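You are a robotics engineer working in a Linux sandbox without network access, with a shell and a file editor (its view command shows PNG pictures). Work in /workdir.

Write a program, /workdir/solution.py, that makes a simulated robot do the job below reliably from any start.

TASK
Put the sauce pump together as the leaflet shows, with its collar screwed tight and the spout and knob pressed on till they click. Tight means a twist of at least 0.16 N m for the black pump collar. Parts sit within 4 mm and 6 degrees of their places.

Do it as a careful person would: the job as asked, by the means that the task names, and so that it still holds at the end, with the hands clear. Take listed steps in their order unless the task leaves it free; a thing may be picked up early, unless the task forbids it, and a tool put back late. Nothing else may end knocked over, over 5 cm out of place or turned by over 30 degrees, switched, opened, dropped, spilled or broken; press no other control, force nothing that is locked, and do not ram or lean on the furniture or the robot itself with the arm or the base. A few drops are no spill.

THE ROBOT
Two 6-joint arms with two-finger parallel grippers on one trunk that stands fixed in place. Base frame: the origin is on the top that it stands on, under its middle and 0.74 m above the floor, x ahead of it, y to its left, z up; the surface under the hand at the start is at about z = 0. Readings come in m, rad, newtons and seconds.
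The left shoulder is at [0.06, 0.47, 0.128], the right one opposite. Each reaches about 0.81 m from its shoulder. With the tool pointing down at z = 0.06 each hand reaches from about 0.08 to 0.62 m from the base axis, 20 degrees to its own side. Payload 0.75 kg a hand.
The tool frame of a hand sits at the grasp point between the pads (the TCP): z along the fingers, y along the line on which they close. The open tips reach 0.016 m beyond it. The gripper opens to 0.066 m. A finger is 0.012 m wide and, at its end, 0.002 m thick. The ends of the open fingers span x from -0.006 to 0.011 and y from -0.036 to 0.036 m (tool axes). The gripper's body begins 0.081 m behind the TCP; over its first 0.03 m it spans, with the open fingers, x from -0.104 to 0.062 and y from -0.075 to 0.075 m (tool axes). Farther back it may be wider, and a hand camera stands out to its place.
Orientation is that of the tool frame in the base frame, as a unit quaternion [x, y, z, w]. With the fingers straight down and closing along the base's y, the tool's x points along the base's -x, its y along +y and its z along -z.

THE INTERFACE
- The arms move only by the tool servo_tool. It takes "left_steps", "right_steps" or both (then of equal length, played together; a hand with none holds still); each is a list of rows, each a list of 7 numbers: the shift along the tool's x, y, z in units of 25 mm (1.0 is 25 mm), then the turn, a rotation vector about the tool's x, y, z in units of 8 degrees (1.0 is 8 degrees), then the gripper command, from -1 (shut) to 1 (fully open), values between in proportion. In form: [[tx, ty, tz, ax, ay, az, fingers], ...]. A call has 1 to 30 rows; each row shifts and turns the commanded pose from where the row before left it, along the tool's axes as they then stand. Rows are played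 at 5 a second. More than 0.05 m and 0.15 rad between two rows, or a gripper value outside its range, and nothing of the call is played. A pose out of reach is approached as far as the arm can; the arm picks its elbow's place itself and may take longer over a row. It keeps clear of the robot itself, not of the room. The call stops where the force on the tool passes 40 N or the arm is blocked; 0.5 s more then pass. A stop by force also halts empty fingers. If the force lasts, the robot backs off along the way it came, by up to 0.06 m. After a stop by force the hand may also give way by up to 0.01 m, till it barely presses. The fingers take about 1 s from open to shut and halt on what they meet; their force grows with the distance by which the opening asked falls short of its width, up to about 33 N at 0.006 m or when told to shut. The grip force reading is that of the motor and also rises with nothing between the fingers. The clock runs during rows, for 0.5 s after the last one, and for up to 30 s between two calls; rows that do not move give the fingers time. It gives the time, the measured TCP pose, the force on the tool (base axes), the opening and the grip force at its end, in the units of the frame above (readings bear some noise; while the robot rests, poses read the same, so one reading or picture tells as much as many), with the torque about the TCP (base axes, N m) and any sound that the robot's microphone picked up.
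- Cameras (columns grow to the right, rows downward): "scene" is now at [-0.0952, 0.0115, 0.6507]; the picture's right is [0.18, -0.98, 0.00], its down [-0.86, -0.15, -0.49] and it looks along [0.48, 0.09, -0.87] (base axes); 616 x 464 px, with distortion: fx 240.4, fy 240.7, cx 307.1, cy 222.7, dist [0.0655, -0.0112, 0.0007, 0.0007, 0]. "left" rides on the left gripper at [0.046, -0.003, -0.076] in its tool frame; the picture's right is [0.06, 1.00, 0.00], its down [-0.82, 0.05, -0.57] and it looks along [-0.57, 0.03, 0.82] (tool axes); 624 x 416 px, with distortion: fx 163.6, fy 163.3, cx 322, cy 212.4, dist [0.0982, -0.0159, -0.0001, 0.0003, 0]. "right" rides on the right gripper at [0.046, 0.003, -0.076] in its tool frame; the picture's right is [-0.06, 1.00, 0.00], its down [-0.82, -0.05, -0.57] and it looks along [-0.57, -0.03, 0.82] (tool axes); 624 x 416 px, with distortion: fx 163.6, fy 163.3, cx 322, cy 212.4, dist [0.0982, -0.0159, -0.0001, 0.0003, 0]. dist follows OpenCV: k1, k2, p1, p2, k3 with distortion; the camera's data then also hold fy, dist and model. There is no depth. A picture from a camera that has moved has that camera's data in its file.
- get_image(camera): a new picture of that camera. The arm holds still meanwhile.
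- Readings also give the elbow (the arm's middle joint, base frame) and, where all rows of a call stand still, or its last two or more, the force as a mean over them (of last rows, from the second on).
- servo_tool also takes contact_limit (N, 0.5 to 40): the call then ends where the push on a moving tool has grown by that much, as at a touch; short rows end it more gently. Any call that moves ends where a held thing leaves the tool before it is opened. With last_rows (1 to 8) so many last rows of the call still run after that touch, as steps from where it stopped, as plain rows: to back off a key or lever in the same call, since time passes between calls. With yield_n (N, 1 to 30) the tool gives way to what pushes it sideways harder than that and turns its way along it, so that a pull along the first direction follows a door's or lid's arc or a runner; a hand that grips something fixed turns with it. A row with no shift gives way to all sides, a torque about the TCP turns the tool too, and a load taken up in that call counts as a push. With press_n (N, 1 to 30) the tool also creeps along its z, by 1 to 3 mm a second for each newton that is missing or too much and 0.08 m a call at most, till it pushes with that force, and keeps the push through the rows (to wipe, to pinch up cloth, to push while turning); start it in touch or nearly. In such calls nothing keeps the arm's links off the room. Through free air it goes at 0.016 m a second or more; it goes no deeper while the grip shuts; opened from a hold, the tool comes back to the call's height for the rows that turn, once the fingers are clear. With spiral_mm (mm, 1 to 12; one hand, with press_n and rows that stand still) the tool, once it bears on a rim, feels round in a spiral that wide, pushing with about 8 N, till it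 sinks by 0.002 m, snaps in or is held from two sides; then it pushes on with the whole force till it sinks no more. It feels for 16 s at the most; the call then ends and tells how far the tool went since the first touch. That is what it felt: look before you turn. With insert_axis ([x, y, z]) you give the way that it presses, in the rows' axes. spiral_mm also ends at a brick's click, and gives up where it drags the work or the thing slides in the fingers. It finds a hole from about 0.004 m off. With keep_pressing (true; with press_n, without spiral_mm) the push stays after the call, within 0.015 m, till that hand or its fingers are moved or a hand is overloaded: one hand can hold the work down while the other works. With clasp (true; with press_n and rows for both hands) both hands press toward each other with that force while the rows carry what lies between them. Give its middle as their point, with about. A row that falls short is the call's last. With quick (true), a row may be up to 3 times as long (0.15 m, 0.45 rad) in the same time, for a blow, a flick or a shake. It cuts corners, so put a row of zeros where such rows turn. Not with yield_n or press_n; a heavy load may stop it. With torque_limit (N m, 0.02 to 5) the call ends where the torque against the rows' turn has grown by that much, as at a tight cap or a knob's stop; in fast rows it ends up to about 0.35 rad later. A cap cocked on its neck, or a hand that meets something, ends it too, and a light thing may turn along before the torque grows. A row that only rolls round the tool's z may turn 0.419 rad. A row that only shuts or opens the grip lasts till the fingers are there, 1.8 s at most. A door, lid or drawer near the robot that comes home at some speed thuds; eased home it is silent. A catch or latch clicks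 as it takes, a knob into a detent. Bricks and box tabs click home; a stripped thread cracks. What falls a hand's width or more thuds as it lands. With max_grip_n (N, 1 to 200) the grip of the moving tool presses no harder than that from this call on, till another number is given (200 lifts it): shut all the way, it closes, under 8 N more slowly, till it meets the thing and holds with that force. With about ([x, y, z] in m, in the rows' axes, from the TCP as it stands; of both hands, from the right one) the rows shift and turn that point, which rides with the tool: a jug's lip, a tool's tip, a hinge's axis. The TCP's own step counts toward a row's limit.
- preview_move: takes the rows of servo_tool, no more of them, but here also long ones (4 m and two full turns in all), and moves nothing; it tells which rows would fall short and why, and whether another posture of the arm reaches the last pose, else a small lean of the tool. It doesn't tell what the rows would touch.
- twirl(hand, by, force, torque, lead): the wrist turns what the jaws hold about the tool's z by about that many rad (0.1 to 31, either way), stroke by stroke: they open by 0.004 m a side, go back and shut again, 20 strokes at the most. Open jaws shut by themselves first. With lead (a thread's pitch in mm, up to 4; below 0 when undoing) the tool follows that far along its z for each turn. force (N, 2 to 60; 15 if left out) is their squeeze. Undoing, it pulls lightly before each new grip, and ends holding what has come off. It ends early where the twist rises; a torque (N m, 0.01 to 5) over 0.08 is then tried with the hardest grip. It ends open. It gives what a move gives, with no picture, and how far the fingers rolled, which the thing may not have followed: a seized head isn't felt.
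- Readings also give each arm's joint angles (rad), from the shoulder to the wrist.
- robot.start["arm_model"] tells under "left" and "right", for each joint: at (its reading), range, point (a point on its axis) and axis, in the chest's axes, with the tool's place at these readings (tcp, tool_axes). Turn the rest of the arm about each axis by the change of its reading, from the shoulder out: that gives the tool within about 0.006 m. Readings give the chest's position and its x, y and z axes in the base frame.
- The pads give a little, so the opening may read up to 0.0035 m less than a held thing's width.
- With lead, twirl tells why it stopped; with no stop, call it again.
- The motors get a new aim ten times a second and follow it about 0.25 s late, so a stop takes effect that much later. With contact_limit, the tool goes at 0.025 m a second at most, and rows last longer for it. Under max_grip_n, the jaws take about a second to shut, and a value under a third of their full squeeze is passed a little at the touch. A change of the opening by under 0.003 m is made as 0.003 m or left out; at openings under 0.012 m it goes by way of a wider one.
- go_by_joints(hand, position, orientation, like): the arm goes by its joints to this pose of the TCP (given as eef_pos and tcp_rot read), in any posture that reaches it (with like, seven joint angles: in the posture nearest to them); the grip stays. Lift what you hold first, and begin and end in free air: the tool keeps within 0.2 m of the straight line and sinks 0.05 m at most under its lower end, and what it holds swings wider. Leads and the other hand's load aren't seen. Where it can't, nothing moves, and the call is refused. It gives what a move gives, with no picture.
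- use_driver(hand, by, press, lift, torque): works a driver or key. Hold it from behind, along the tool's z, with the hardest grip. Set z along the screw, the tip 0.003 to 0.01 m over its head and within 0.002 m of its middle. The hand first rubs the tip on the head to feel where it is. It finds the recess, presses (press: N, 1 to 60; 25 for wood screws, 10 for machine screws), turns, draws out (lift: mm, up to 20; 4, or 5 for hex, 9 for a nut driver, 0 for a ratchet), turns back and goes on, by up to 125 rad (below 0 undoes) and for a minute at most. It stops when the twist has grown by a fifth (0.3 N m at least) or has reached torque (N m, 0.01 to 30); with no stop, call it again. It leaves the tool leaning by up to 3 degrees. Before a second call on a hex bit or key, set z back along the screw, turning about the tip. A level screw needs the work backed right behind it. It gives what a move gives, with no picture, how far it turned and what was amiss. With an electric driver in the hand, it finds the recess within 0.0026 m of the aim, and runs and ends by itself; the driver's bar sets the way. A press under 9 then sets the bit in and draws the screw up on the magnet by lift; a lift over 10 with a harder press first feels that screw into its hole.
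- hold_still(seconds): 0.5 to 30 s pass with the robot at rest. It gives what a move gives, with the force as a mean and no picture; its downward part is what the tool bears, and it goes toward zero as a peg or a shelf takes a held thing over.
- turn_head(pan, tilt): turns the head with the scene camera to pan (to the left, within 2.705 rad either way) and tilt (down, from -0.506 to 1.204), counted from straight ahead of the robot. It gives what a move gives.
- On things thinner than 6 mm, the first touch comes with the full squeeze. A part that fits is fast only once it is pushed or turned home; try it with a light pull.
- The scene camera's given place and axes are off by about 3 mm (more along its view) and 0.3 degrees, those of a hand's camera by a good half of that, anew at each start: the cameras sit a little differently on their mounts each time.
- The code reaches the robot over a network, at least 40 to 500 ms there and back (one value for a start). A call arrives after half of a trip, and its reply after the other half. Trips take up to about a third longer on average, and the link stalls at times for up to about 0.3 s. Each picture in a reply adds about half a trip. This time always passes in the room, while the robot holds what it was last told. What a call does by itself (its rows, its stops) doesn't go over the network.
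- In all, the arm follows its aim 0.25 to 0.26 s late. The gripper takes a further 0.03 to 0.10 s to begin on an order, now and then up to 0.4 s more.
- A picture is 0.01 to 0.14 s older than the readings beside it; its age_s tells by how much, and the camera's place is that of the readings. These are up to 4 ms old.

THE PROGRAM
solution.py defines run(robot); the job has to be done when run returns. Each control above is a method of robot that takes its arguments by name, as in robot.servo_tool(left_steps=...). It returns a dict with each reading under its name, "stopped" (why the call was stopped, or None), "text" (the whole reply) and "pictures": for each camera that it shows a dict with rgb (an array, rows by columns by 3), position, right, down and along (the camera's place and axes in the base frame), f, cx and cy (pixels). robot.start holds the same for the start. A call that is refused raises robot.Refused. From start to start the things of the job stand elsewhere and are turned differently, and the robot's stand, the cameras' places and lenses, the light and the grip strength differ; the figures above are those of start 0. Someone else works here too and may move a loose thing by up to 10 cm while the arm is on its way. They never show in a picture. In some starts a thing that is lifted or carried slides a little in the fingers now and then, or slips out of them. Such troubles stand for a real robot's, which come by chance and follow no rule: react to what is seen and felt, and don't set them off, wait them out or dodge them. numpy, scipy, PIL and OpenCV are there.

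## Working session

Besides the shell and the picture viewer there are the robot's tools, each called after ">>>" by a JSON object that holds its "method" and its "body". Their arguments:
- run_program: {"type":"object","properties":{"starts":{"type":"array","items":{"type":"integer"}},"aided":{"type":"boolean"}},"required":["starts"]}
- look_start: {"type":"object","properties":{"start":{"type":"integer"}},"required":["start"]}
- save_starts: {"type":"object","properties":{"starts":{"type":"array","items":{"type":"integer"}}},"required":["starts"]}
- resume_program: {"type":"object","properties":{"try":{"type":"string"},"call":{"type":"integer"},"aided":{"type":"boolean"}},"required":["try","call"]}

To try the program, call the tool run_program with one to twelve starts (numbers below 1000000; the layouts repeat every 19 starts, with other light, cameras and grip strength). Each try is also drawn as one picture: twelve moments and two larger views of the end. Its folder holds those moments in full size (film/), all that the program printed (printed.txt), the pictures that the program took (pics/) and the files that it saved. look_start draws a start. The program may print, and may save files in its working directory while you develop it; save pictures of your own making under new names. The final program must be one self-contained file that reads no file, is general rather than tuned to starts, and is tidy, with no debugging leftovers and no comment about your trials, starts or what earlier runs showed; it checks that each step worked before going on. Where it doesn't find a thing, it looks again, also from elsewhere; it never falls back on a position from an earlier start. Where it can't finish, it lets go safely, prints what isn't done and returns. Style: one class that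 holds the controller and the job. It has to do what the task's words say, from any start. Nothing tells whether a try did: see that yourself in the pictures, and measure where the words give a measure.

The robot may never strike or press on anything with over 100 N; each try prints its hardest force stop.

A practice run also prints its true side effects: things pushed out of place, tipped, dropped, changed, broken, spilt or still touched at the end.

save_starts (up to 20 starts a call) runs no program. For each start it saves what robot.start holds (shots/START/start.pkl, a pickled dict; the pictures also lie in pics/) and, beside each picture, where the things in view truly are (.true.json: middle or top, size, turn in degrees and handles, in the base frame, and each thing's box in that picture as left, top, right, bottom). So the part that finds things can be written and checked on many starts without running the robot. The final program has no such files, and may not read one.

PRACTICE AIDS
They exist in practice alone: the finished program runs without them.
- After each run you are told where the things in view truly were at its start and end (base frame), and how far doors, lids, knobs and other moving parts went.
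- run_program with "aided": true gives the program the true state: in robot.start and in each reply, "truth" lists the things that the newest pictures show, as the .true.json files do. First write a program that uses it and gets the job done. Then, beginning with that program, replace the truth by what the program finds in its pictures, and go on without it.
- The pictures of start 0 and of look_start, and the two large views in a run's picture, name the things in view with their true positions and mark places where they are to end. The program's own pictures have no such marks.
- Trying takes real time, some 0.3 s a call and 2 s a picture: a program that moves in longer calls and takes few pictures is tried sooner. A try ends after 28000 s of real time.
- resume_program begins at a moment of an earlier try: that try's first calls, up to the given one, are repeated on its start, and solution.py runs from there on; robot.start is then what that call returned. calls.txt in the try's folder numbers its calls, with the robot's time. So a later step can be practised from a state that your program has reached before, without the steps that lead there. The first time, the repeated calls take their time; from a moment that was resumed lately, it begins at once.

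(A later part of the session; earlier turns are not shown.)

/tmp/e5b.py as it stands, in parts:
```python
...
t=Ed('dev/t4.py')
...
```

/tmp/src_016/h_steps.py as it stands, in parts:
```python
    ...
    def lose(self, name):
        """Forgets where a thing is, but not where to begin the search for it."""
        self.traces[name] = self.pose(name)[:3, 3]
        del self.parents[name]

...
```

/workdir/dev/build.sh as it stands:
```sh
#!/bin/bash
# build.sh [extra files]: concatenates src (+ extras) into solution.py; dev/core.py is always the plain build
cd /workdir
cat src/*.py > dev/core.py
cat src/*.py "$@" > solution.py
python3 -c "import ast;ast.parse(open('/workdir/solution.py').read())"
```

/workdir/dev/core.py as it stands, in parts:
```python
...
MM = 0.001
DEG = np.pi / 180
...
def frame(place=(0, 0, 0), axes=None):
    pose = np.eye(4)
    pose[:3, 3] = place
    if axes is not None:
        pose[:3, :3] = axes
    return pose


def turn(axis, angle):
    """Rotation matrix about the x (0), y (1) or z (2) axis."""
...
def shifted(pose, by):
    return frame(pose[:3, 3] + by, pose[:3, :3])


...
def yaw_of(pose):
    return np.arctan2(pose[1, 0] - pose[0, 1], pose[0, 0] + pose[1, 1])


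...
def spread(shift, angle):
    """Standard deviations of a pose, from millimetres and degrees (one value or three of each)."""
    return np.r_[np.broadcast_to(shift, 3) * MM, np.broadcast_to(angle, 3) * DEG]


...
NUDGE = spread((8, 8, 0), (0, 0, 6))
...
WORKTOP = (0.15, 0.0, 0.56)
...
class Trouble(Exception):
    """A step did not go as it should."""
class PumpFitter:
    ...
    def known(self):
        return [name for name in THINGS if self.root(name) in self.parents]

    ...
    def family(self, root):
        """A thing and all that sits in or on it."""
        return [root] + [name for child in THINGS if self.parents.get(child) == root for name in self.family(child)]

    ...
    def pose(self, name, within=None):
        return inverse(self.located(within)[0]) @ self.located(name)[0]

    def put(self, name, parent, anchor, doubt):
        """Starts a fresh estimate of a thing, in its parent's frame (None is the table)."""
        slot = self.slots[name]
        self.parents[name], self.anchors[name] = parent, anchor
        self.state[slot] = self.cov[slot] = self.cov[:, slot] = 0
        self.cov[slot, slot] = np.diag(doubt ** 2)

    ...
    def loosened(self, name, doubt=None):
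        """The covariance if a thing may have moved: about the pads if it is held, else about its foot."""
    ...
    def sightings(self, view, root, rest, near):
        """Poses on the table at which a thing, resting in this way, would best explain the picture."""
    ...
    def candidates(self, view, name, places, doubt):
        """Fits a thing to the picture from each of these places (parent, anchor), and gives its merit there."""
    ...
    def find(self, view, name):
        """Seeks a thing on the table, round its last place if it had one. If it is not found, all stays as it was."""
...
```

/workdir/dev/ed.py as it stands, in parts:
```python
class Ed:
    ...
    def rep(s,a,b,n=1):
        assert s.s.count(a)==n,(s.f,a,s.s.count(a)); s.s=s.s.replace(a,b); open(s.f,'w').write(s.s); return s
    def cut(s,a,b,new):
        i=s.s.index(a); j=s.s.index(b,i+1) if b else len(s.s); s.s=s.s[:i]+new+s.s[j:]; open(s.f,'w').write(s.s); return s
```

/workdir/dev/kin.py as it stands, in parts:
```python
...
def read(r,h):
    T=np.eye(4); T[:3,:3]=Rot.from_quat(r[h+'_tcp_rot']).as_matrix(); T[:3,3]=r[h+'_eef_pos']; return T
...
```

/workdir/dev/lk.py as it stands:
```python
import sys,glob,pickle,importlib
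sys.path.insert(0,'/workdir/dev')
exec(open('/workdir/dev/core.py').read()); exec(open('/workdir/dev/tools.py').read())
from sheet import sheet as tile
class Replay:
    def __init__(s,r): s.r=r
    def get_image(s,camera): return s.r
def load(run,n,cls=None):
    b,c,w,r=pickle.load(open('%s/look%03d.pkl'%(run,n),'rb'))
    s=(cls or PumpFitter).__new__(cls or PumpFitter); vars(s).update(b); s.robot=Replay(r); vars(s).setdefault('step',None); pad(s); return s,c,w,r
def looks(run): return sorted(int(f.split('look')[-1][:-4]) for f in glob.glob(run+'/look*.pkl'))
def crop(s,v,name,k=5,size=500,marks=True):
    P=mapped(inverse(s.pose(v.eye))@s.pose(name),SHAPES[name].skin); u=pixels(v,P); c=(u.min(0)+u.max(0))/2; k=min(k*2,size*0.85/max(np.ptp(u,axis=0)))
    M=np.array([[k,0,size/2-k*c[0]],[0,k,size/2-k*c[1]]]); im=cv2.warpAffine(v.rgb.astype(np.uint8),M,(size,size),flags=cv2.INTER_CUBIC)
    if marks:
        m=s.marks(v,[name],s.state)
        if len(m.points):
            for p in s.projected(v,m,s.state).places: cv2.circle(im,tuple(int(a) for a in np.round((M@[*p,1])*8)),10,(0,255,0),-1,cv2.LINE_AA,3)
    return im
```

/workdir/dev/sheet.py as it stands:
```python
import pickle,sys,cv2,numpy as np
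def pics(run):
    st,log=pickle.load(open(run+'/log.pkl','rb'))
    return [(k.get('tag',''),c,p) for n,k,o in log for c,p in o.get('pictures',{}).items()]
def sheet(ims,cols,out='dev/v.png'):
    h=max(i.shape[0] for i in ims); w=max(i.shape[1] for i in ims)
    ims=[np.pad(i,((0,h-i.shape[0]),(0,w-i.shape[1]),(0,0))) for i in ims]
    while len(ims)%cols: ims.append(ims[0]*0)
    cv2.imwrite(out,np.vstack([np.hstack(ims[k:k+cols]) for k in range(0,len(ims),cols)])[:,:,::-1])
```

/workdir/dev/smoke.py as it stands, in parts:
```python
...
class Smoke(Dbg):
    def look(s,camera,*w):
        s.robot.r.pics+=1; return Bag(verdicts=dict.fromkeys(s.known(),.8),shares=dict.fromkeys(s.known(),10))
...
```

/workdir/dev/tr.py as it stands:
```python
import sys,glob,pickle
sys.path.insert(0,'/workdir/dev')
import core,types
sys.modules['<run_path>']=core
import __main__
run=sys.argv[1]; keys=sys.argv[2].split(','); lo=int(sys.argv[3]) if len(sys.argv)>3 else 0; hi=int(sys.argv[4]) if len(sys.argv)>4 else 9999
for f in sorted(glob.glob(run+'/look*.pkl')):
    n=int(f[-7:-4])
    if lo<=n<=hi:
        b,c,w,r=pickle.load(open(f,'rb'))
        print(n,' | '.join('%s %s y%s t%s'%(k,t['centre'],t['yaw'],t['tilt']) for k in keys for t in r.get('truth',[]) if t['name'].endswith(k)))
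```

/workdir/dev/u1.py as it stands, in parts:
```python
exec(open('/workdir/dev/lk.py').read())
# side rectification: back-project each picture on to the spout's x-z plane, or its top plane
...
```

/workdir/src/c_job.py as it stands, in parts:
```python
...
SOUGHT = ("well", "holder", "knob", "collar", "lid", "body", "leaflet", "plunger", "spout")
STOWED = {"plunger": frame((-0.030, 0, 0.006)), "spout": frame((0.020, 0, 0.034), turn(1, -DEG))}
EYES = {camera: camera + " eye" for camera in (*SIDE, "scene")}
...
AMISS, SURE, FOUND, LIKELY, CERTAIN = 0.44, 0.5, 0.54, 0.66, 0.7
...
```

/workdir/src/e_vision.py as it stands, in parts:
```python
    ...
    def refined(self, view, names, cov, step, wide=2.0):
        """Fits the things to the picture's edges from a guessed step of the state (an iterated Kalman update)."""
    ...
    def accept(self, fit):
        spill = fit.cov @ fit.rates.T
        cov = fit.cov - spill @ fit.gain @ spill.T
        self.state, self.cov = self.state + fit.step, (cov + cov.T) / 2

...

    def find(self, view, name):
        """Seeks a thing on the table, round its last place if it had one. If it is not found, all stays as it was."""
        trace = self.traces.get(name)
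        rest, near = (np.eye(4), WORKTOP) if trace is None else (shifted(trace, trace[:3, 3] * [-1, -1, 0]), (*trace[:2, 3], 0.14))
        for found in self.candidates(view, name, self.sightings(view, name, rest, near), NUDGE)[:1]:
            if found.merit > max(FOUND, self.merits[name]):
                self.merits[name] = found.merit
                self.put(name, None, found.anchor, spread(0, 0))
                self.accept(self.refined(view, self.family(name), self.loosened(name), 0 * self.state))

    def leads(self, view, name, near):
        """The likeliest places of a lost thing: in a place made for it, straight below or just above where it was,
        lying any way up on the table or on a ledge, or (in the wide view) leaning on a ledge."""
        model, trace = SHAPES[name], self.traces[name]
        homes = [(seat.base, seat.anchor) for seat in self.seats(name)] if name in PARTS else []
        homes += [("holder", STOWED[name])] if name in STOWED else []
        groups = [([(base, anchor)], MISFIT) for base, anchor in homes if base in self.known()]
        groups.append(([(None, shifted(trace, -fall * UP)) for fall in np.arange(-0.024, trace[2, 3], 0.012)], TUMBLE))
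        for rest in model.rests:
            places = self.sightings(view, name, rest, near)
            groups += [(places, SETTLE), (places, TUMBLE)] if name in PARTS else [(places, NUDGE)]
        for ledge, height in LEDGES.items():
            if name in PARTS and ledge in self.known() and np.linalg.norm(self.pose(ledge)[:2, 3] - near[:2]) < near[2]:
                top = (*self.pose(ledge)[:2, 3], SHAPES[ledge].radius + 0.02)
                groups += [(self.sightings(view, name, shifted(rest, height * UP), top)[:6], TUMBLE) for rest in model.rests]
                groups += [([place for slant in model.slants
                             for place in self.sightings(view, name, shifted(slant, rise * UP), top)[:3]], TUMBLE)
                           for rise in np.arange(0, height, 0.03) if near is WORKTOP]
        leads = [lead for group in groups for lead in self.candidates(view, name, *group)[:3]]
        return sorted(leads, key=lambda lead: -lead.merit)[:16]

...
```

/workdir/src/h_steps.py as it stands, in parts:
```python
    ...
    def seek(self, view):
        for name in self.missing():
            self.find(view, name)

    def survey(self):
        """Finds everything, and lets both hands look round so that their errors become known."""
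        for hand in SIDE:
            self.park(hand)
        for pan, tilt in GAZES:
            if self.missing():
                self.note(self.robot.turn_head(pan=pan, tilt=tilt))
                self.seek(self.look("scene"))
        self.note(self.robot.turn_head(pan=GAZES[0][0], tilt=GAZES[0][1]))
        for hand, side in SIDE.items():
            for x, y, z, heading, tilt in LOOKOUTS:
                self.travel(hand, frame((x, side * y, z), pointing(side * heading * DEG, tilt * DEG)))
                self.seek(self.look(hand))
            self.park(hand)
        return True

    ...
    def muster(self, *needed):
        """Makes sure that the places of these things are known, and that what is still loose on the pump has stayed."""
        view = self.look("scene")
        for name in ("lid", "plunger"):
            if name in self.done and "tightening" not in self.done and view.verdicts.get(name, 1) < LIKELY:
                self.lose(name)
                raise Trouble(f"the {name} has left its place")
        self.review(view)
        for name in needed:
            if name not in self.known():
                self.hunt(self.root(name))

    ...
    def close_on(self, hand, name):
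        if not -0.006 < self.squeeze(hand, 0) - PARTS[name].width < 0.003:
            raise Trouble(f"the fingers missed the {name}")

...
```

>>> {"method": "run_program", "body": {"starts": [6,9,12,14], "aided": true}}

```text
start 6: the program ran to its end; ended at 1187 s after 561 calls; force stops 0; side effects: none; picture: runs/034_start6/film.png
truly, at the start (base frame, m): steel sauce well middle [0.338, 0.099, 0.048], turned 171.0 degrees; pump body middle [0.147, 0.246, 0.057], turned -114.0 degrees; pump lid middle [0.175, -0.125, 0.012], turned -102.0 degrees; pump plunger middle [0.388, -0.046, 0.078], turned -85.0 degrees; black pump collar middle [0.334, -0.218, 0.01], turned -145.0 degrees; pump spout middle [0.395, -0.133, 0.05], turned -85.0 degrees; red pump knob middle [0.297, -0.022, 0.014], turned 169.0 degrees; pump parts holder middle [0.39, -0.076, 0.026], turned -85.0 degrees; leaflet middle [0.584, -0.01, 0.133], turned -80.0 degrees
truly, at the end (base frame, m): steel sauce well middle [0.339, 0.099, 0.048], turned 170.0 degrees; pump lid middle [0.339, 0.099, 0.1], turned -10.0 degrees; pump plunger middle [0.309, 0.105, 0.098], turned -20.0 degrees; black pump collar middle [0.309, 0.105, 0.122], turned 5.0 degrees; pump spout middle [0.407, 0.086, 0.128], turned -11.0 degrees; red pump knob middle [0.309, 0.105, 0.172], turned 80.0 degrees
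{'plunger': 'drop', 'collar': 'drop', 'knob': 'drop'}
The pump is assembled.

start 9: the program ran to its end; ended at 738 s after 362 calls; force stops 0; side effects: none; picture: runs/034_start9/film.png
truly, at the start (base frame, m): steel sauce well middle [0.069, -0.277, 0.048], turned -1.0 degrees; pump body middle [-0.05, -0.223, 0.057], turned -98.0 degrees; pump lid middle [0.323, -0.109, 0.012], turned 78.0 degrees; pump plunger middle [0.127, 0.171, 0.078], turned 72.0 degrees; black pump collar middle [0.026, 0.162, 0.01], turned -154.0 degrees; pump spout middle [0.155, 0.254, 0.05], turned 72.0 degrees; red pump knob middle [0.207, -0.025, 0.014], turned 32.0 degrees
truly, at the end (base frame, m): steel sauce well middle [0.069, -0.278, 0.048], turned -2.0 degrees; pump body middle [0.081, -0.266, 0.06], turned -94.0 degrees; pump lid middle [0.279, -0.259, 0.012], turned -45.0 degrees; pump plunger middle [0.127, 0.171, 0.078], turned 72.0 degrees; black pump collar middle [0.026, 0.162, 0.01], turned -154.0 degrees; pump spout middle [0.155, 0.254, 0.05], turned 72.0 degrees; red pump knob middle [0.207, -0.025, 0.014], turned 32.0 degrees; pump parts holder middle [0.137, 0.199, 0.026], turned 72.0 degrees
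{'body': 'drop', 'plunger': 'drop', 'knob': 'drop'}
Setback: the lid has slid in the fingers
Setback: the lid has slid in the fingers
Setback: the lid has slid in the fingers
Setback: the lid has slid in the fingers
Setback: the lid has slid in the fingers
Setback: the lid has slid in the fingers
Setback: the lid has slid in the fingers
Setback: the lid has slid in the fingers
Not done: lid, plunger, collar, tightening, spout, knob

start 12: the program ran to its end; ended at 1287 s after 478 calls; force stops 0; side effects: none; picture: runs/034_start12/film.png
truly, at the start (base frame, m): steel sauce well middle [0.314, 0.105, 0.048], turned 74.0 degrees; pump body middle [0.463, 0.215, 0.057], turned -74.0 degrees; pump lid middle [0.267, 0.344, 0.012], turned 110.0 degrees; pump plunger middle [0.326, -0.087, 0.078], turned -71.0 degrees; black pump collar middle [0.239, -0.24, 0.01], turned 114.0 degrees; pump spout middle [0.354, -0.169, 0.05], turned -71.0 degrees; red pump knob middle [0.129, 0.035, 0.014], turned 146.0 degrees; pump parts holder middle [0.336, -0.115, 0.026], turned -71.0 degrees; leaflet middle [0.624, 0.035, 0.133], turned -89.0 degrees
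truly, at the end (base frame, m): steel sauce well middle [0.314, 0.105, 0.048], turned 74.0 degrees; pump body middle [0.314, 0.105, 0.069], turned -108.0 degrees; pump lid middle [0.315, 0.105, 0.1], turned -107.0 degrees; pump plunger middle [0.324, 0.134, 0.098], turned -91.0 degrees; black pump collar middle [0.324, 0.134, 0.122], turned -119.0 degrees; pump spout middle [0.363, 0.024, 0.007], turned -149.0 degrees; red pump knob middle [0.129, 0.035, 0.014], turned 146.0 degrees
{'lid': 'drop', 'plunger': 'drop', 'spout': 'drop'}
Setback: neither hand can take the spout to its place
Setback: neither hand can take the spout to its place
Setback: neither hand can take the spout to its place
Setback: neither hand can take the spout to its place
Setback: neither hand can take the spout to its place
Setback: neither hand can take the spout to its place
Setback: neither hand can take the spout to its place
Setback: neither hand can take the spout to its place
Setback: neither hand can take the spout to its place
Setback: neither hand can take the spout to its place
Not done: spout, knob

start 14: the program ran to its end; ended at 520 s after 274 calls; force stops 0; side effects: none; picture: runs/034_start14/film.png
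truly, at the start (base frame, m): steel sauce well middle [0.217, -0.046, 0.048], turned -67.0 degrees; pump body middle [0.381, 0.079, 0.057], turned 50.0 degrees; pump lid middle [0.224, 0.238, 0.012], turned -89.0 degrees; pump plunger middle [0.443, -0.056, 0.078], turned -72.0 degrees; black pump collar middle [0.356, -0.248, 0.01], turned 152.0 degrees; pump spout middle [0.47, -0.139, 0.05], turned -72.0 degrees; red pump knob middle [0.131, -0.21, 0.014], turned -167.0 degrees; pump parts holder middle [0.452, -0.085, 0.026], turned -72.0 degrees; leaflet middle [0.65, 0.068, 0.133], turned -95.0 degrees
truly, at the end (base frame, m): steel sauce well middle [0.217, -0.046, 0.048], turned -67.0 degrees; pump body middle [0.218, -0.047, 0.069], turned -67.0 degrees; pump lid middle [0.217, -0.046, 0.1], turned -67.0 degrees; pump plunger middle [0.443, -0.056, 0.078], turned -72.0 degrees; black pump collar middle [0.356, -0.248, 0.01], turned 152.0 degrees; pump spout middle [0.47, -0.139, 0.05], turned -72.0 degrees; red pump knob middle [0.131, -0.21, 0.014], turned -167.0 degrees
{'plunger': 'drop', 'collar': 'drop', 'spout': 'drop'}
Setback: the fingers missed the plunger
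Setback: the fingers missed the plunger
Setback: the fingers missed the plunger
Setback: the fingers missed the plunger
Setback: the fingers missed the plunger
Setback: the fingers missed the plunger
Setback: the fingers missed the plunger
Setback: the fingers missed the plunger
Setback: the fingers missed the plunger
Setback: the fingers missed the plunger
Not done: plunger, collar, tightening, spout, knob
```

```bash
cd /workdir && sed -i 's/^exec(open(.\/workdir\/dev\/core.py.).read())/&/' dev/smoke.py; grep -n wrapped dev/*.py | cut -c1-80 | head -5; awk '/SPOIL plunger/{f=1} f' runs/034_start14/log.txt | head -48 | cut -c1-210; head -60 runs/034_start14/log.txt | grep "look" | cut -c1-150
```

```text
dev/lf5.py:9:        near=(np.hypot(R[:,1]+.2,R[:,2]+.058)<.025)&(abs(wrapped(R[
dev/smoke.py:41:                    r.turned+=abs(wrapped(yaw_of(chain(hand,q)[0
127   242   SPOIL plunger drop
127   242   goals plunger
127   242    plan plunger .
127   242    = plan {cost=0.008271 hand=right grasp=h-75 t23 z122.0} 0.3s
127   242   = goals . 0.3s
127   242   plan plunger .
127   242   = plan {cost=0.008271 hand=right grasp=h-75 t23 z122.0} 0.3s
127   242   pick plunger {cost=0.008271 hand=right grasp=h-75 t23 z122.0}
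127   242    approach right plunger [-0.5 1.9 132.0 y-75 l157.5]
127   242     park left
127   242      travel left [260.0 500.0 330.0 y0 l180.0]
128   251       glide left z 331.4 err [-1.2 -1.7  1. ] 0.4 F [4.  0.4 4.4] w 64.4 T 0.06
128   251     travel right [435.5 -125.5 188.1 y29 l156.8]
129   256      glide right z 187.4 err [ 0.3 -0.6 -0.7] 0.5 F [-5.5 -5.7 -2.2] w 32.0 T 0.00
130   256     look right holder:0.84 leaflet:0.85 plunger:0.59 spout:0.48 | err plunger(9.2 -53.5 -10.9 0.0 5.1) holder(0.7 1.0 0.0 179.9 0.0)
130   256        on holder plunger [-28.4 3.5 -4.6 y0 l5.1]
131   259     glide right z 151.3 err [ 0.4  0.8 -0.7] 0.3 F [0.1 0.1 2.9] w 32.0 T -0.03
132   259     look right holder:0.82 leaflet:0.84 plunger:0.59 spout:0.43 | err plunger(10.0 -52.1 -15.1 0.0 4.7) holder(0.7 1.1 0.0 180.0 0.0)
132   259        on holder plunger [-27.9 3.8 -8.9 y-2 l4.7]
133   262     glide right z 128.5 err [-1.5  1.5  0.6] 0.7 F [-5.8 -4.9 -0.5] w 32.0 T 0.00
134   264     glide right z 122.8 err [0.4 0.5 0.1] 0.2 F [-4.1 -4.9  0.9] w 32.0 T -0.04
135   264     look right holder:0.82 leaflet:0.86 plunger:0.54 spout:0.46 | err plunger(10.1 -51.8 -15.8 0.0 4.7) holder(0.7 1.1 0.0 180.0 0.0)
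135   264        on holder plunger [-27.8 4.0 -9.5 y-2 l4.7]
136   267    squeeze right 0 -> 0.0 25.4
136   267   !! pick Trouble('the fingers missed the plunger')
136   267   back_off
136   267    let_go right
137   269     bear 0 [445.4 -108.9 123.1 y10 l155.3] F [-4.4 -4.1 -0.2] T [-0.11  0.01 -0.05] w 0.0 [('plunger', [0.443, -0.056, 0.078], 0)]
138   272     squeeze right 0.021 -> 20.9 0.0
139   274     push  right z 173.0 err [ 0.1 -1.4 -0.1] 0.6 F [ 1.9  1.6 -4.4] w 20.9 T 0.05
139   274    raise_hand right 0.06
140   277     push  right z 233.3 err [-0.5 -0.2  0.4] 0.3 F [-0.7  0.  -3.6] w 20.9 T 0.04
140   277   fit plunger
141   277    look scene well:0.90 holder:0.89 leaflet:0.89 body:0.88 lid:0.87 plunger:0.74 collar:0.90 spout:0.61 knob:0.89 | err 
141   277    goals plunger
141   277     plan plunger .
141   277     = plan {cost=0.006619 hand=right grasp=h-60 t23 z122.0} 0.3s
141   277    = goals . 0.3s
141   277    plan plunger .
141   277    = plan {cost=0.006619 hand=right grasp=h-60 t23 z122.0} 0.3s
141   277    pick plunger {cost=0.006619 hand=right grasp=h-60 t23 z122.0}
141   277     approach right plunger [-1.0 1.7 132.0 y-60 l157.5]
141   277      park left
141   277      travel right [426.2 -122.2 173.0 y23 l156.5]
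142   280       glide right z 170.1 err [-2.4  0.  -2.9] 0.5 F [7.9 8.2 0.9] w 32.0 T 0.00
143   280      look right holder:0.84 leaflet:0.83 plunger:0.62 spout:0.47 | err plunger(10.0 -52.3 -15.3 0.0 4.7) holder(0.8 0.8 0.0 179.9 0.0)
143   280         on holder plunger [-27.8 3.9 -9.1 y-2 l4.7]
144   284      glide right z 149.8 err [ 0.8 -0.5  1.8] 0.3 F [-0.1  1.4  3.2] w 32.0 T 0.07
  6    12    look scene  | err 
  9    34    look left well:0.88 holder:0.84 leaflet:0.90 body:0.89 lid:0.85 spout:0.77 knob:0.88 | err 
 11    40    look left well:0.92 holder:0.88 leaflet:0.87 body:0.88 lid:0.87 collar:0.90 spout:0.73 knob:0.89 | err 
 13    44    look left well:0.89 holder:0.86 leaflet:0.89 body:0.88 lid:0.89 plunger:0.54 collar:0.90 spout:0.70 knob:0.82 | err 
 16    54    look right well:0.83 holder:0.82 leaflet:0.85 lid:0.81 plunger:0.55 collar:0.85 spout:0.51 knob:0.89 | err 
 18    59    look right well:0.86 holder:0.84 leaflet:0.88 body:0.76 lid:0.85 plunger:0.45 spout:0.56 knob:0.86 | err 
 20    63    look right well:0.83 holder:0.86 leaflet:0.89 body:0.82 collar:0.88 spout:0.53 | err 
 22    68    look scene well:0.91 holder:0.89 leaflet:0.90 body:0.88 lid:0.90 plunger:0.80 collar:0.90 spout:0.60 knob:0.90 | err 
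```

```bash
cd /workdir && sed -i 's/^def wrapped.*//' /dev/null; cat >> dev/tools.py <<'EOF'
def wrapped(angle): return (angle + np.pi) % (2 * np.pi) - np.pi
EOF
head -5 dev/smoke.py; sed -n 8,22p runs/034_start14/log.txt | cut -c1-150; cat > dev/u3.py <<'EOF'
import sys; sys.path.insert(0,'/workdir/dev')
exec(open('/workdir/dev/lk.py').read())
run='/workdir/runs/034_start14'
s,c,w,r=load(run,6); v=s.look(c)
print([(t['name'],t['centre'],t['yaw']) for t in r['truth'] if 'holder' in t['name']])
s.find(v,'well')
P=s.sightings(v,'holder',np.eye(4),WORKTOP)
print([(np.round(p[1][:2,3]/MM).astype(int).tolist(),round(yaw_of(p[1])/DEG)) for p in P])
C=s.candidates(v,'holder',P,NUDGE)
print([(round(x.merit,3),np.round(x.anchor[:2,3]/MM).astype(int).tolist(),round(yaw_of(x.anchor)/DEG)) for x in C[:8]])
print([round(x.merit,3) for x in s.candidates(v,'holder',[(None,C[0].anchor@frame(axes=turn(2,np.pi)))],NUDGE)])
for n in (9,11,13,16,18,20,22):
    s,c,w,r=load(run,n); v=s.look(c); p=s.pose('holder')
    print(n,[[round(x.merit,3) for x in s.candidates(v,'holder',[(None,p@frame(axes=turn(2,a)))],NUDGE)] for a in (0,np.pi)])
EOF
python3 dev/u3.py
```

```text
"""offline control-flow test: perfect arms, no vision. usage: smoke.py LAYOUT.."""
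exec(open('/workdir/dev/t4.py').read().split('def one')[0])
exec(open('/workdir/dev/dbg.py').read())
class Sim:
    class Refused(Exception): pass
  2     6     travel right [260.0 -500.0 330.0 y0 l180.0]
  2     6      regain_aim right
  4    11      glide right z 328.5 err [-0.4 -0.2 -1.5] 0.4 F [ 3.4 -0.8  3.8] w 66.0 T 0.03
  6    12    look scene  | err 
  6    12    find {} well
  6    12    find {} holder
  6    12    find {} knob
  6    12    find {} collar
  6    12    find {} lid
  6    12    find {} body
  6    12    find {} leaflet
  7    31    travel left [200.0 250.0 300.0 y0 l180.0]
  8    34     glide left z 300.1 err [ 0.  -0.6  0.1] 0.4 F [-2.2  4.  -4.1] w 66.0 T -0.02
  9    34    look left well:0.88 holder:0.84 leaflet:0.90 body:0.89 lid:0.85 spout:0.77 knob:0.88 | err 
  9    34    travel left [280.0 160.0 290.0 y-100 l165.0]
[]
[([446, -88], -74), ([446, -80], 102), ([430, -88], -83), ([463, -88], -64), ([438, -80], -59), ([455, -88], 115), ([421, -80], -69), ([455, -80], -50), ([471, -80], 107), ([446, -97], 101), ([463, -88], -87), ([438, -88], 115), ([455, -88], 88), ([471, -55], 13), ([413, -88], -88), ([446, -88], -120), ([430, -88], 97), ([438, -97], -56), ([446, -88], -97), ([455, -46], 18)]
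[(np.float64(0.769), [450, -86], 108), (np.float64(0.767), [451, -85], 108), (np.float64(0.767), [450, -85], 108), (np.float64(0.759), [450, -86], -72), (np.float64(0.758), [451, -87], -72), (np.float64(0.758), [450, -87], -72), (np.float64(0.757), [452, -87], -72), (np.float64(0.754), [451, -87], -72)]
[np.float64(0.759)]
9 [[np.float64(0.427)], [np.float64(0.811)]]
11 [[np.float64(0.768)], [np.float64(0.814)]]
13 [[np.float64(0.522)], [np.float64(0.847)]]
16 [[np.float64(0.409)], [np.float64(0.746)]]
18 [[np.float64(0.51)], [np.float64(0.825)]]
20 [[np.float64(0.522)], [np.float64(0.799)]]
22 [[np.float64(0.772)], [np.float64(0.756)]]sed: couldn't edit /dev/null: not a regular file
```

```bash
cd /workdir && awk '/SPOILT body/{f=1} f' runs/034_start9/log.txt | grep -v "glide\|push \|plan \|later_cost\|park\|vantage\|  ranked" | head -42 | cut -c1-230; python3 dev/tr.py runs/034_start9 body,well 35 70 | awk 'NR%3==1'
```

```text
 50   123   SPOILT body [([0.082, -0.263, 0.062], 96)]
 50   123   fit body
 51   123    look scene well:0.89 holder:0.90 leaflet:0.77 lid:0.72 plunger:0.87 collar:0.90 spout:0.85 knob:0.90 | err 
 51   123    hunt body
 51   123      travel right [260.0 -500.0 330.0 y0 l180.0]
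 54   134     look scene well:0.90 holder:0.90 leaflet:0.75 lid:0.70 plunger:0.87 collar:0.90 spout:0.85 knob:0.90 | err 
 54   134     = ranked {merit=0.6222 pose=[115.9 -260.4 46.8 y14 l55.6] shown=.} {merit=0.6221 pose=[73.7 -235.4 121.5 y5 l33.3] shown=.} {merit=0.6207 pose=[47.7 -243.7 104.7 y1 l24.6] shown=.} 0.3s
 54   134     travel right [124.9 -276.1 192.9 y150 l157.1]
 57   171     look right well:0.90 leaflet:0.88 lid:0.79 | err 
 57   171     = ranked {merit=0.6708 pose=[62.3 -261.8 2.5 y11 l2.6] shown=.} {merit=0.646 pose=[72.5 -277.4 19.9 y-3 l0.8] shown=.} {merit=0.6363 pose=[117.0 -262.9 41.2 y14 l55.6] shown=.} 1.3s
 57   171     travel right [-11.2 -338.6 202.3 y45 l168.5]
 59   185     look right well:0.88 holder:0.84 leaflet:0.77 lid:0.86 plunger:0.82 knob:0.89 | err 
 59   185     = ranked {merit=0.6793 pose=[64.1 -262.3 3.0 y11 l1.8] shown=.} {merit=0.6695 pose=[72.5 -278.2 19.9 y-3 l0.7] shown=.} {merit=0.6664 pose=[65.1 -282.5 15.5 y-179 l5.0] shown=.} 1.8s
 59   185     travel right [136.0 -185.4 202.8 y-135 l168.5]
 62   202     look right well:0.86 leaflet:0.86 lid:0.87 collar:0.88 knob:0.82 | err 
 62   202     = ranked {merit=0.6786 pose=[14.3 -278.7 34.4 y102 l96.2] shown=.} {merit=0.674 pose=[63.5 -262.4 3.2 y11 l2.2] shown=.} {merit=0.6711 pose=[65.6 -281.7 15.4 y-179 l4.5] shown=.} 2.2s
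 62   202     travel right [-6.9 -263.7 194.2 y-15 l157.1]
 65   223     look right well:0.90 leaflet:0.90 lid:0.79 | err 
 65   223     = ranked {merit=0.6787 pose=[62.6 -262.5 2.9 y12 l2.8] shown=.} {merit=0.671 pose=[2.7 -281.4 40.0 y-77 l97.8] shown=.} {merit=0.6669 pose=[80.8 -266.4 1.2 y17 l5.7] shown=.} 2.7s
 65   223     travel right [117.4 -352.5 202.7 y120 l168.5]
 67   239     look right well:0.89 holder:0.77 leaflet:0.88 lid:0.75 plunger:0.85 collar:0.89 spout:0.85 | err 
 67   239     = ranked {merit=0.6837 pose=[70.9 -281.3 10.3 y-6 l2.8] shown=.} {merit=0.6819 pose=[76.9 -281.5 7.5 y171 l2.7] shown=.} {merit=0.6786 pose=[62.6 -262.3 3.7 y12 l2.7] shown=.} 3.4s
 67   239    sits body {base=well cost=0} 0.004
 67   239    = sits True 0.0s
 67   239    sits body {base=well cost=0} 0.004
 67   239    = sits True 0.0s
 67   239   = fit True 107.5s
 67   239   fit lid
 68   239    look scene well:0.90 holder:0.90 leaflet:0.77 body:0.69 lid:0.70 plunger:0.87 collar:0.90 spout:0.86 knob:0.90 | err 
 68   239    goals lid
 68   239    = goals . 0.3s
 68   239    pick lid {cost=0.1125 hand=right grasp=h90 t15 z19.5}
 68   239     approach right lid [-31.0 -0.7 29.7 y90 l165.0]
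 68   239      travel right [332.5 -143.1 82.8 y168 l165.0]
 70   254      look right well:0.82 leaflet:0.89 lid:0.44 collar:0.79 knob:0.85 | err lid(54.7 19.8 0.0 3.2 0.0)
 71   254      look scene well:0.89 holder:0.90 leaflet:0.74 body:0.67 lid:0.74 plunger:0.87 collar:0.90 spout:0.85 knob:0.90 | err lid(1.3 0.2 0.0 0.3 0.0)
 73   258      look right well:0.84 leaflet:0.88 lid:0.84 | err lid(1.1 0.1 0.0 0.3 0.0)
 76   261      look right well:0.83 leaflet:0.87 lid:0.84 | err lid(0.9 0.2 0.0 0.3 0.0)
 78   263      look right well:0.82 leaflet:0.89 lid:0.85 | err lid(0.8 0.2 0.0 0.4 0.0)
 80   264      look right well:0.85 leaflet:0.89 lid:0.84 | err lid(0.7 0.2 0.0 0.3 0.0)
 81   267     squeeze right 0 -> 43.5 31.3
 81   267     raise_hand right 0.03
35 body [-0.05, -0.223, 0.057] y-98.0 t0 | well [0.069, -0.277, 0.048] y-1.0 t0
42 body [-0.05, -0.223, 0.057] y-98.0 t0 | well [0.069, -0.277, 0.048] y-1.0 t0
51 body [0.082, -0.263, 0.062] y-96.0 t96 | well [0.069, -0.277, 0.048] y-2.0 t0
59 body [0.082, -0.263, 0.062] y-96.0 t96 | well [0.069, -0.277, 0.048] y-2.0 t0
67 body [0.082, -0.263, 0.062] y-96.0 t96 | well [0.069, -0.277, 0.048] y-2.0 t0
```

```bash
cd /workdir && awk '/SPOILT spout/{f=1} f' runs/034_start12/log.txt | grep -v "glide\|push \|later_cost\|park\|vantage\|  ranked" | head -24 | cut -c1-200; ls runs/034_start12/look*.pkl | tail -12 | tr '\n' ' '
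```

```text
457   898   SPOILT spout [([0.363, 0.024, 0.007], 90)]
457   898   fit spout
458   898    look scene well:0.89 holder:0.86 leaflet:0.90 body:0.85 lid:0.88 plunger:0.86 collar:0.88 knob:0.90 | err 
458   898    hunt spout
458   898      travel right [260.0 -500.0 330.0 y0 l180.0]
460   903     look scene well:0.89 holder:0.86 leaflet:0.90 body:0.83 lid:0.88 plunger:0.84 collar:0.88 knob:0.90 | err 
460   903     = ranked {merit=0.6222 pose=[304.6 -160.9 33.6 y109 l27.4] shown=.} {merit=0.6154 pose=[309.4 -168.9 29.0 y105 l28.8] shown=.} {merit=0.6032 pose=[314.9 -165.6 19.7 y109 l29.1] shown=.} 
460   903     travel right [319.9 -188.7 169.0 y120 l157.1]
462   939     look right well:0.84 holder:0.87 leaflet:0.85 lid:0.84 knob:0.89 | err 
462   939     = ranked {merit=0.6517 pose=[360.8 8.4 29.7 y51 l173.3] shown=.} {merit=0.6372 pose=[340.1 7.8 27.7 y-17 l178.8] shown=.} {merit=0.6237 pose=[380.8 14.0 30.0 y46 l172.5] shown=.} 1.7s
462   939     travel right [212.1 -112.8 182.7 y0 l180.0]
464   955     look right well:0.86 holder:0.87 leaflet:0.89 body:0.89 lid:0.89 plunger:0.85 collar:0.90 knob:0.89 | err 
464   955     = ranked {merit=0.7496 pose=[385.4 49.1 8.8 y-152 l91.1] shown=.} {merit=0.7094 pose=[381.3 48.1 9.4 y-154 l99.5] shown=.} {merit=0.7063 pose=[341.7 5.8 31.1 y105 l175.5] shown=.} 1.8s
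464   955      travel right [260.0 -500.0 330.0 y0 l180.0]
465   972     travel left [419.3 188.8 178.4 y0 l180.0]
467   977     look left well:0.88 holder:0.88 leaflet:0.84 body:0.84 lid:0.83 plunger:0.73 collar:0.85 | err 
467   977     = ranked {merit=0.7912 pose=[393.3 53.9 6.9 y-151 l87.8] shown=.} {merit=0.6975 pose=[343.0 7.4 29.0 y92 l176.2] shown=.} {merit=0.691 pose=[360.5 7.1 31.5 y66 l172.1] shown=.} 2.6s
467   977    goals spout
467   977     plan spout .
467   977     = plan {cost=inf} 0.1s
467   977     stopovers spout [0.0 0.0 0.0 y0 l0.0]
467   977     = stopovers . 0.3s
467   977     plan spout .
467   977     = plan {cost=inf} 0.1s
runs/034_start12/look462.pkl runs/034_start12/look464.pkl runs/034_start12/look467.pkl runs/034_start12/look469.pkl runs/034_start12/look470.pkl runs/034_start12/look471.pkl runs/034_start12/look472.pkl runs/034_start12/look473.pkl runs/034_start12/look474.pkl runs/034_start12/look475.pkl runs/034_start12/look476.pkl runs/034_start12/look477.pkl 
```

```bash
cd /workdir && python3 - <<'EOF'
exec(open('dev/ed.py').read())
Ed('src/e_vision.py').cut('    def find(self, view, name):','    def leads(','''    def adopt(self, name, found):
        """Takes a candidate as the place of a thing on the table."""
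        self.merits[name] = found.merit
        self.put(name, None, found.anchor, spread(0, 0))
        self.accept(self.refined(found.view, self.family(name), self.loosened(name), 0 * self.state))

    def find(self, view, name):
        """Seeks a thing on the table, round its last place and the same way round if it had one.
        If it is not found, all stays as it was."""
        trace = self.traces.get(name)
        if trace is None:
            places = self.sightings(view, name, np.eye(4), WORKTOP)
        else:
            places = self.sightings(view, name, shifted(trace, trace[:3, 3] * [-1, -1, 0]), (*trace[:2, 3], 0.14))
            places = [place for place in places if name not in TWO_FACED or place[1][:3, 0] @ trace[:3, 0] > 0]
        for found in self.candidates(view, name, places, NUDGE)[:1]:
            if found.merit > max(FOUND, self.merits[name]):
                self.adopt(name, found)

    def turn_round(self, view, name):
        """Corrects a thing that a close picture shows to stand the other way round."""
        kept, turned = (self.candidates(view, name, [(None, self.pose(name) @ frame(axes=turn(2, yaw)))], NUDGE)
                        for yaw in (0, np.pi))
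        if kept and turned and turned[0].merit > max(LIKELY, kept[0].merit + 0.06):
            self.adopt(name, turned[0])

''')
Ed('src/c_job.py').rep('''STOWED = {''','''# Things that look much the same from both ends.
TWO_FACED = ("holder", "lid", "body")
STOWED = {''')
Ed('src/h_steps.py').rep('''                self.seek(self.look(hand))
''','''                view = self.look(hand)
                self.seek(view)
                for name in TWO_FACED:
                    if name in self.known():
                        self.turn_round(view, name)
''').rep('''            raise Trouble(f"the fingers missed the {name}")''','''            self.lose(name)
            raise Trouble(f"the fingers missed the {name}")''')
EOF
dev/build.sh dev/tools.py dev/dbg.py dev/x2.py
cat > dev/u3.py <<'EOF'
import os; os.environ['OMP_NUM_THREADS']=os.environ['OPENBLAS_NUM_THREADS']='1'
import sys; sys.path.insert(0,'/workdir/dev')
exec(open('/workdir/dev/lk.py').read())
def one(run):
    out={k:[] for k in TWO_FACED}
    for n in looks(run)[:9]:
        s,c,w,r=load(run,n)
        if c=='scene' or w or 'survey' in s.done: continue
        v=s.look(c)
        for k in TWO_FACED:
            if k in s.known():
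                m=[[x.merit for x in s.candidates(v,k,[(None,s.pose(k)@frame(axes=turn(2,a)))],NUDGE)]+[np.nan] for a in (0,np.pi)]
                out[k].append((m[0][0],m[1][0]))
    return run[-11:]+' '+' | '.join('%s wrong>%d right>%d/%d'%(k,sum(b>max(LIKELY,a+.06) for a,b in x),sum(a>max(LIKELY,b+.06) for a,b in x),len(x)) for k,x in out.items())
from multiprocessing import Pool
with Pool(2) as p:
    for o in p.imap(one,sorted(glob.glob('/workdir/runs/03[1-4]_*'))): print(o)
EOF
python3 dev/u3.py
```

```text
031_start64 holder wrong>0 right>3/6 | lid wrong>0 right>5/6 | body wrong>0 right>5/6
031_start65 holder wrong>0 right>4/6 | lid wrong>0 right>5/6 | body wrong>0 right>4/6
031_start71 holder wrong>0 right>6/6 | lid wrong>0 right>4/6 | body wrong>0 right>4/6
031_start72 holder wrong>0 right>3/6 | lid wrong>0 right>6/6 | body wrong>0 right>4/6
031_start73 holder wrong>0 right>4/6 | lid wrong>0 right>6/6 | body wrong>0 right>5/6
031_start74 holder wrong>0 right>4/6 | lid wrong>0 right>3/6 | body wrong>0 right>4/6
032_start65 holder wrong>0 right>4/6 | lid wrong>0 right>6/6 | body wrong>0 right>4/6
032_start75 holder wrong>0 right>5/6 | lid wrong>0 right>3/6 | body wrong>0 right>4/6
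032_start76 holder wrong>0 right>3/6 | lid wrong>0 right>5/6 | body wrong>0 right>6/6
032_start77 holder wrong>0 right>3/6 | lid wrong>0 right>6/6 | body wrong>0 right>4/6
032_start78 holder wrong>0 right>5/6 | lid wrong>0 right>6/6 | body wrong>0 right>4/6
032_start79 holder wrong>0 right>5/6 | lid wrong>0 right>3/6 | body wrong>0 right>3/6
032_start80 holder wrong>0 right>5/6 | lid wrong>0 right>6/6 | body wrong>0 right>4/6
032_start81 holder wrong>0 right>4/6 | lid wrong>0 right>1/6 | body wrong>0 right>4/6
033_start11 holder wrong>0 right>5/6 | lid wrong>0 right>3/6 | body wrong>0 right>3/6
/033_start4 holder wrong>0 right>4/6 | lid wrong>0 right>6/6 | body wrong>0 right>4/6
/033_start6 holder wrong>0 right>5/6 | lid wrong>0 right>4/6 | body wrong>0 right>3/6
/033_start9 holder wrong>0 right>2/3 | lid wrong>0 right>2/3 | body wrong>0 right>1/3
034_start12 holder wrong>0 right>5/6 | lid wrong>0 right>2/6 | body wrong>0 right>4/6
034_start14 holder wrong>5 right>0/6 | lid wrong>0 right>4/6 | body wrong>0 right>5/6
/034_start6 holder wrong>0 right>5/6 | lid wrong>0 right>4/6 | body wrong>0 right>4/6
/034_start9 holder wrong>0 right>2/3 | lid wrong>0 right>2/3 | body wrong>0 right>1/3
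```

```bash
cd /workdir && cat dev/build.sh && wc -l src/*.py && awk 'length>120{print FILENAME":"FNR}' src/*.py | wc -l
```

```text
#!/bin/bash
# build.sh [extra files]: concatenates src (+ extras) into solution.py; dev/core.py is always the plain build
cd /workdir
cat src/*.py > dev/core.py
cat src/*.py "$@" > solution.py
python3 -c "import ast;ast.parse(open('/workdir/solution.py').read())"
   154 src/a_base.py
   336 src/b_shapes.py
    71 src/c_job.py
   190 src/d_filter.py
   356 src/e_vision.py
   191 src/f_motion.py
   181 src/g_plan.py
   373 src/h_steps.py
  1852 total
27
```

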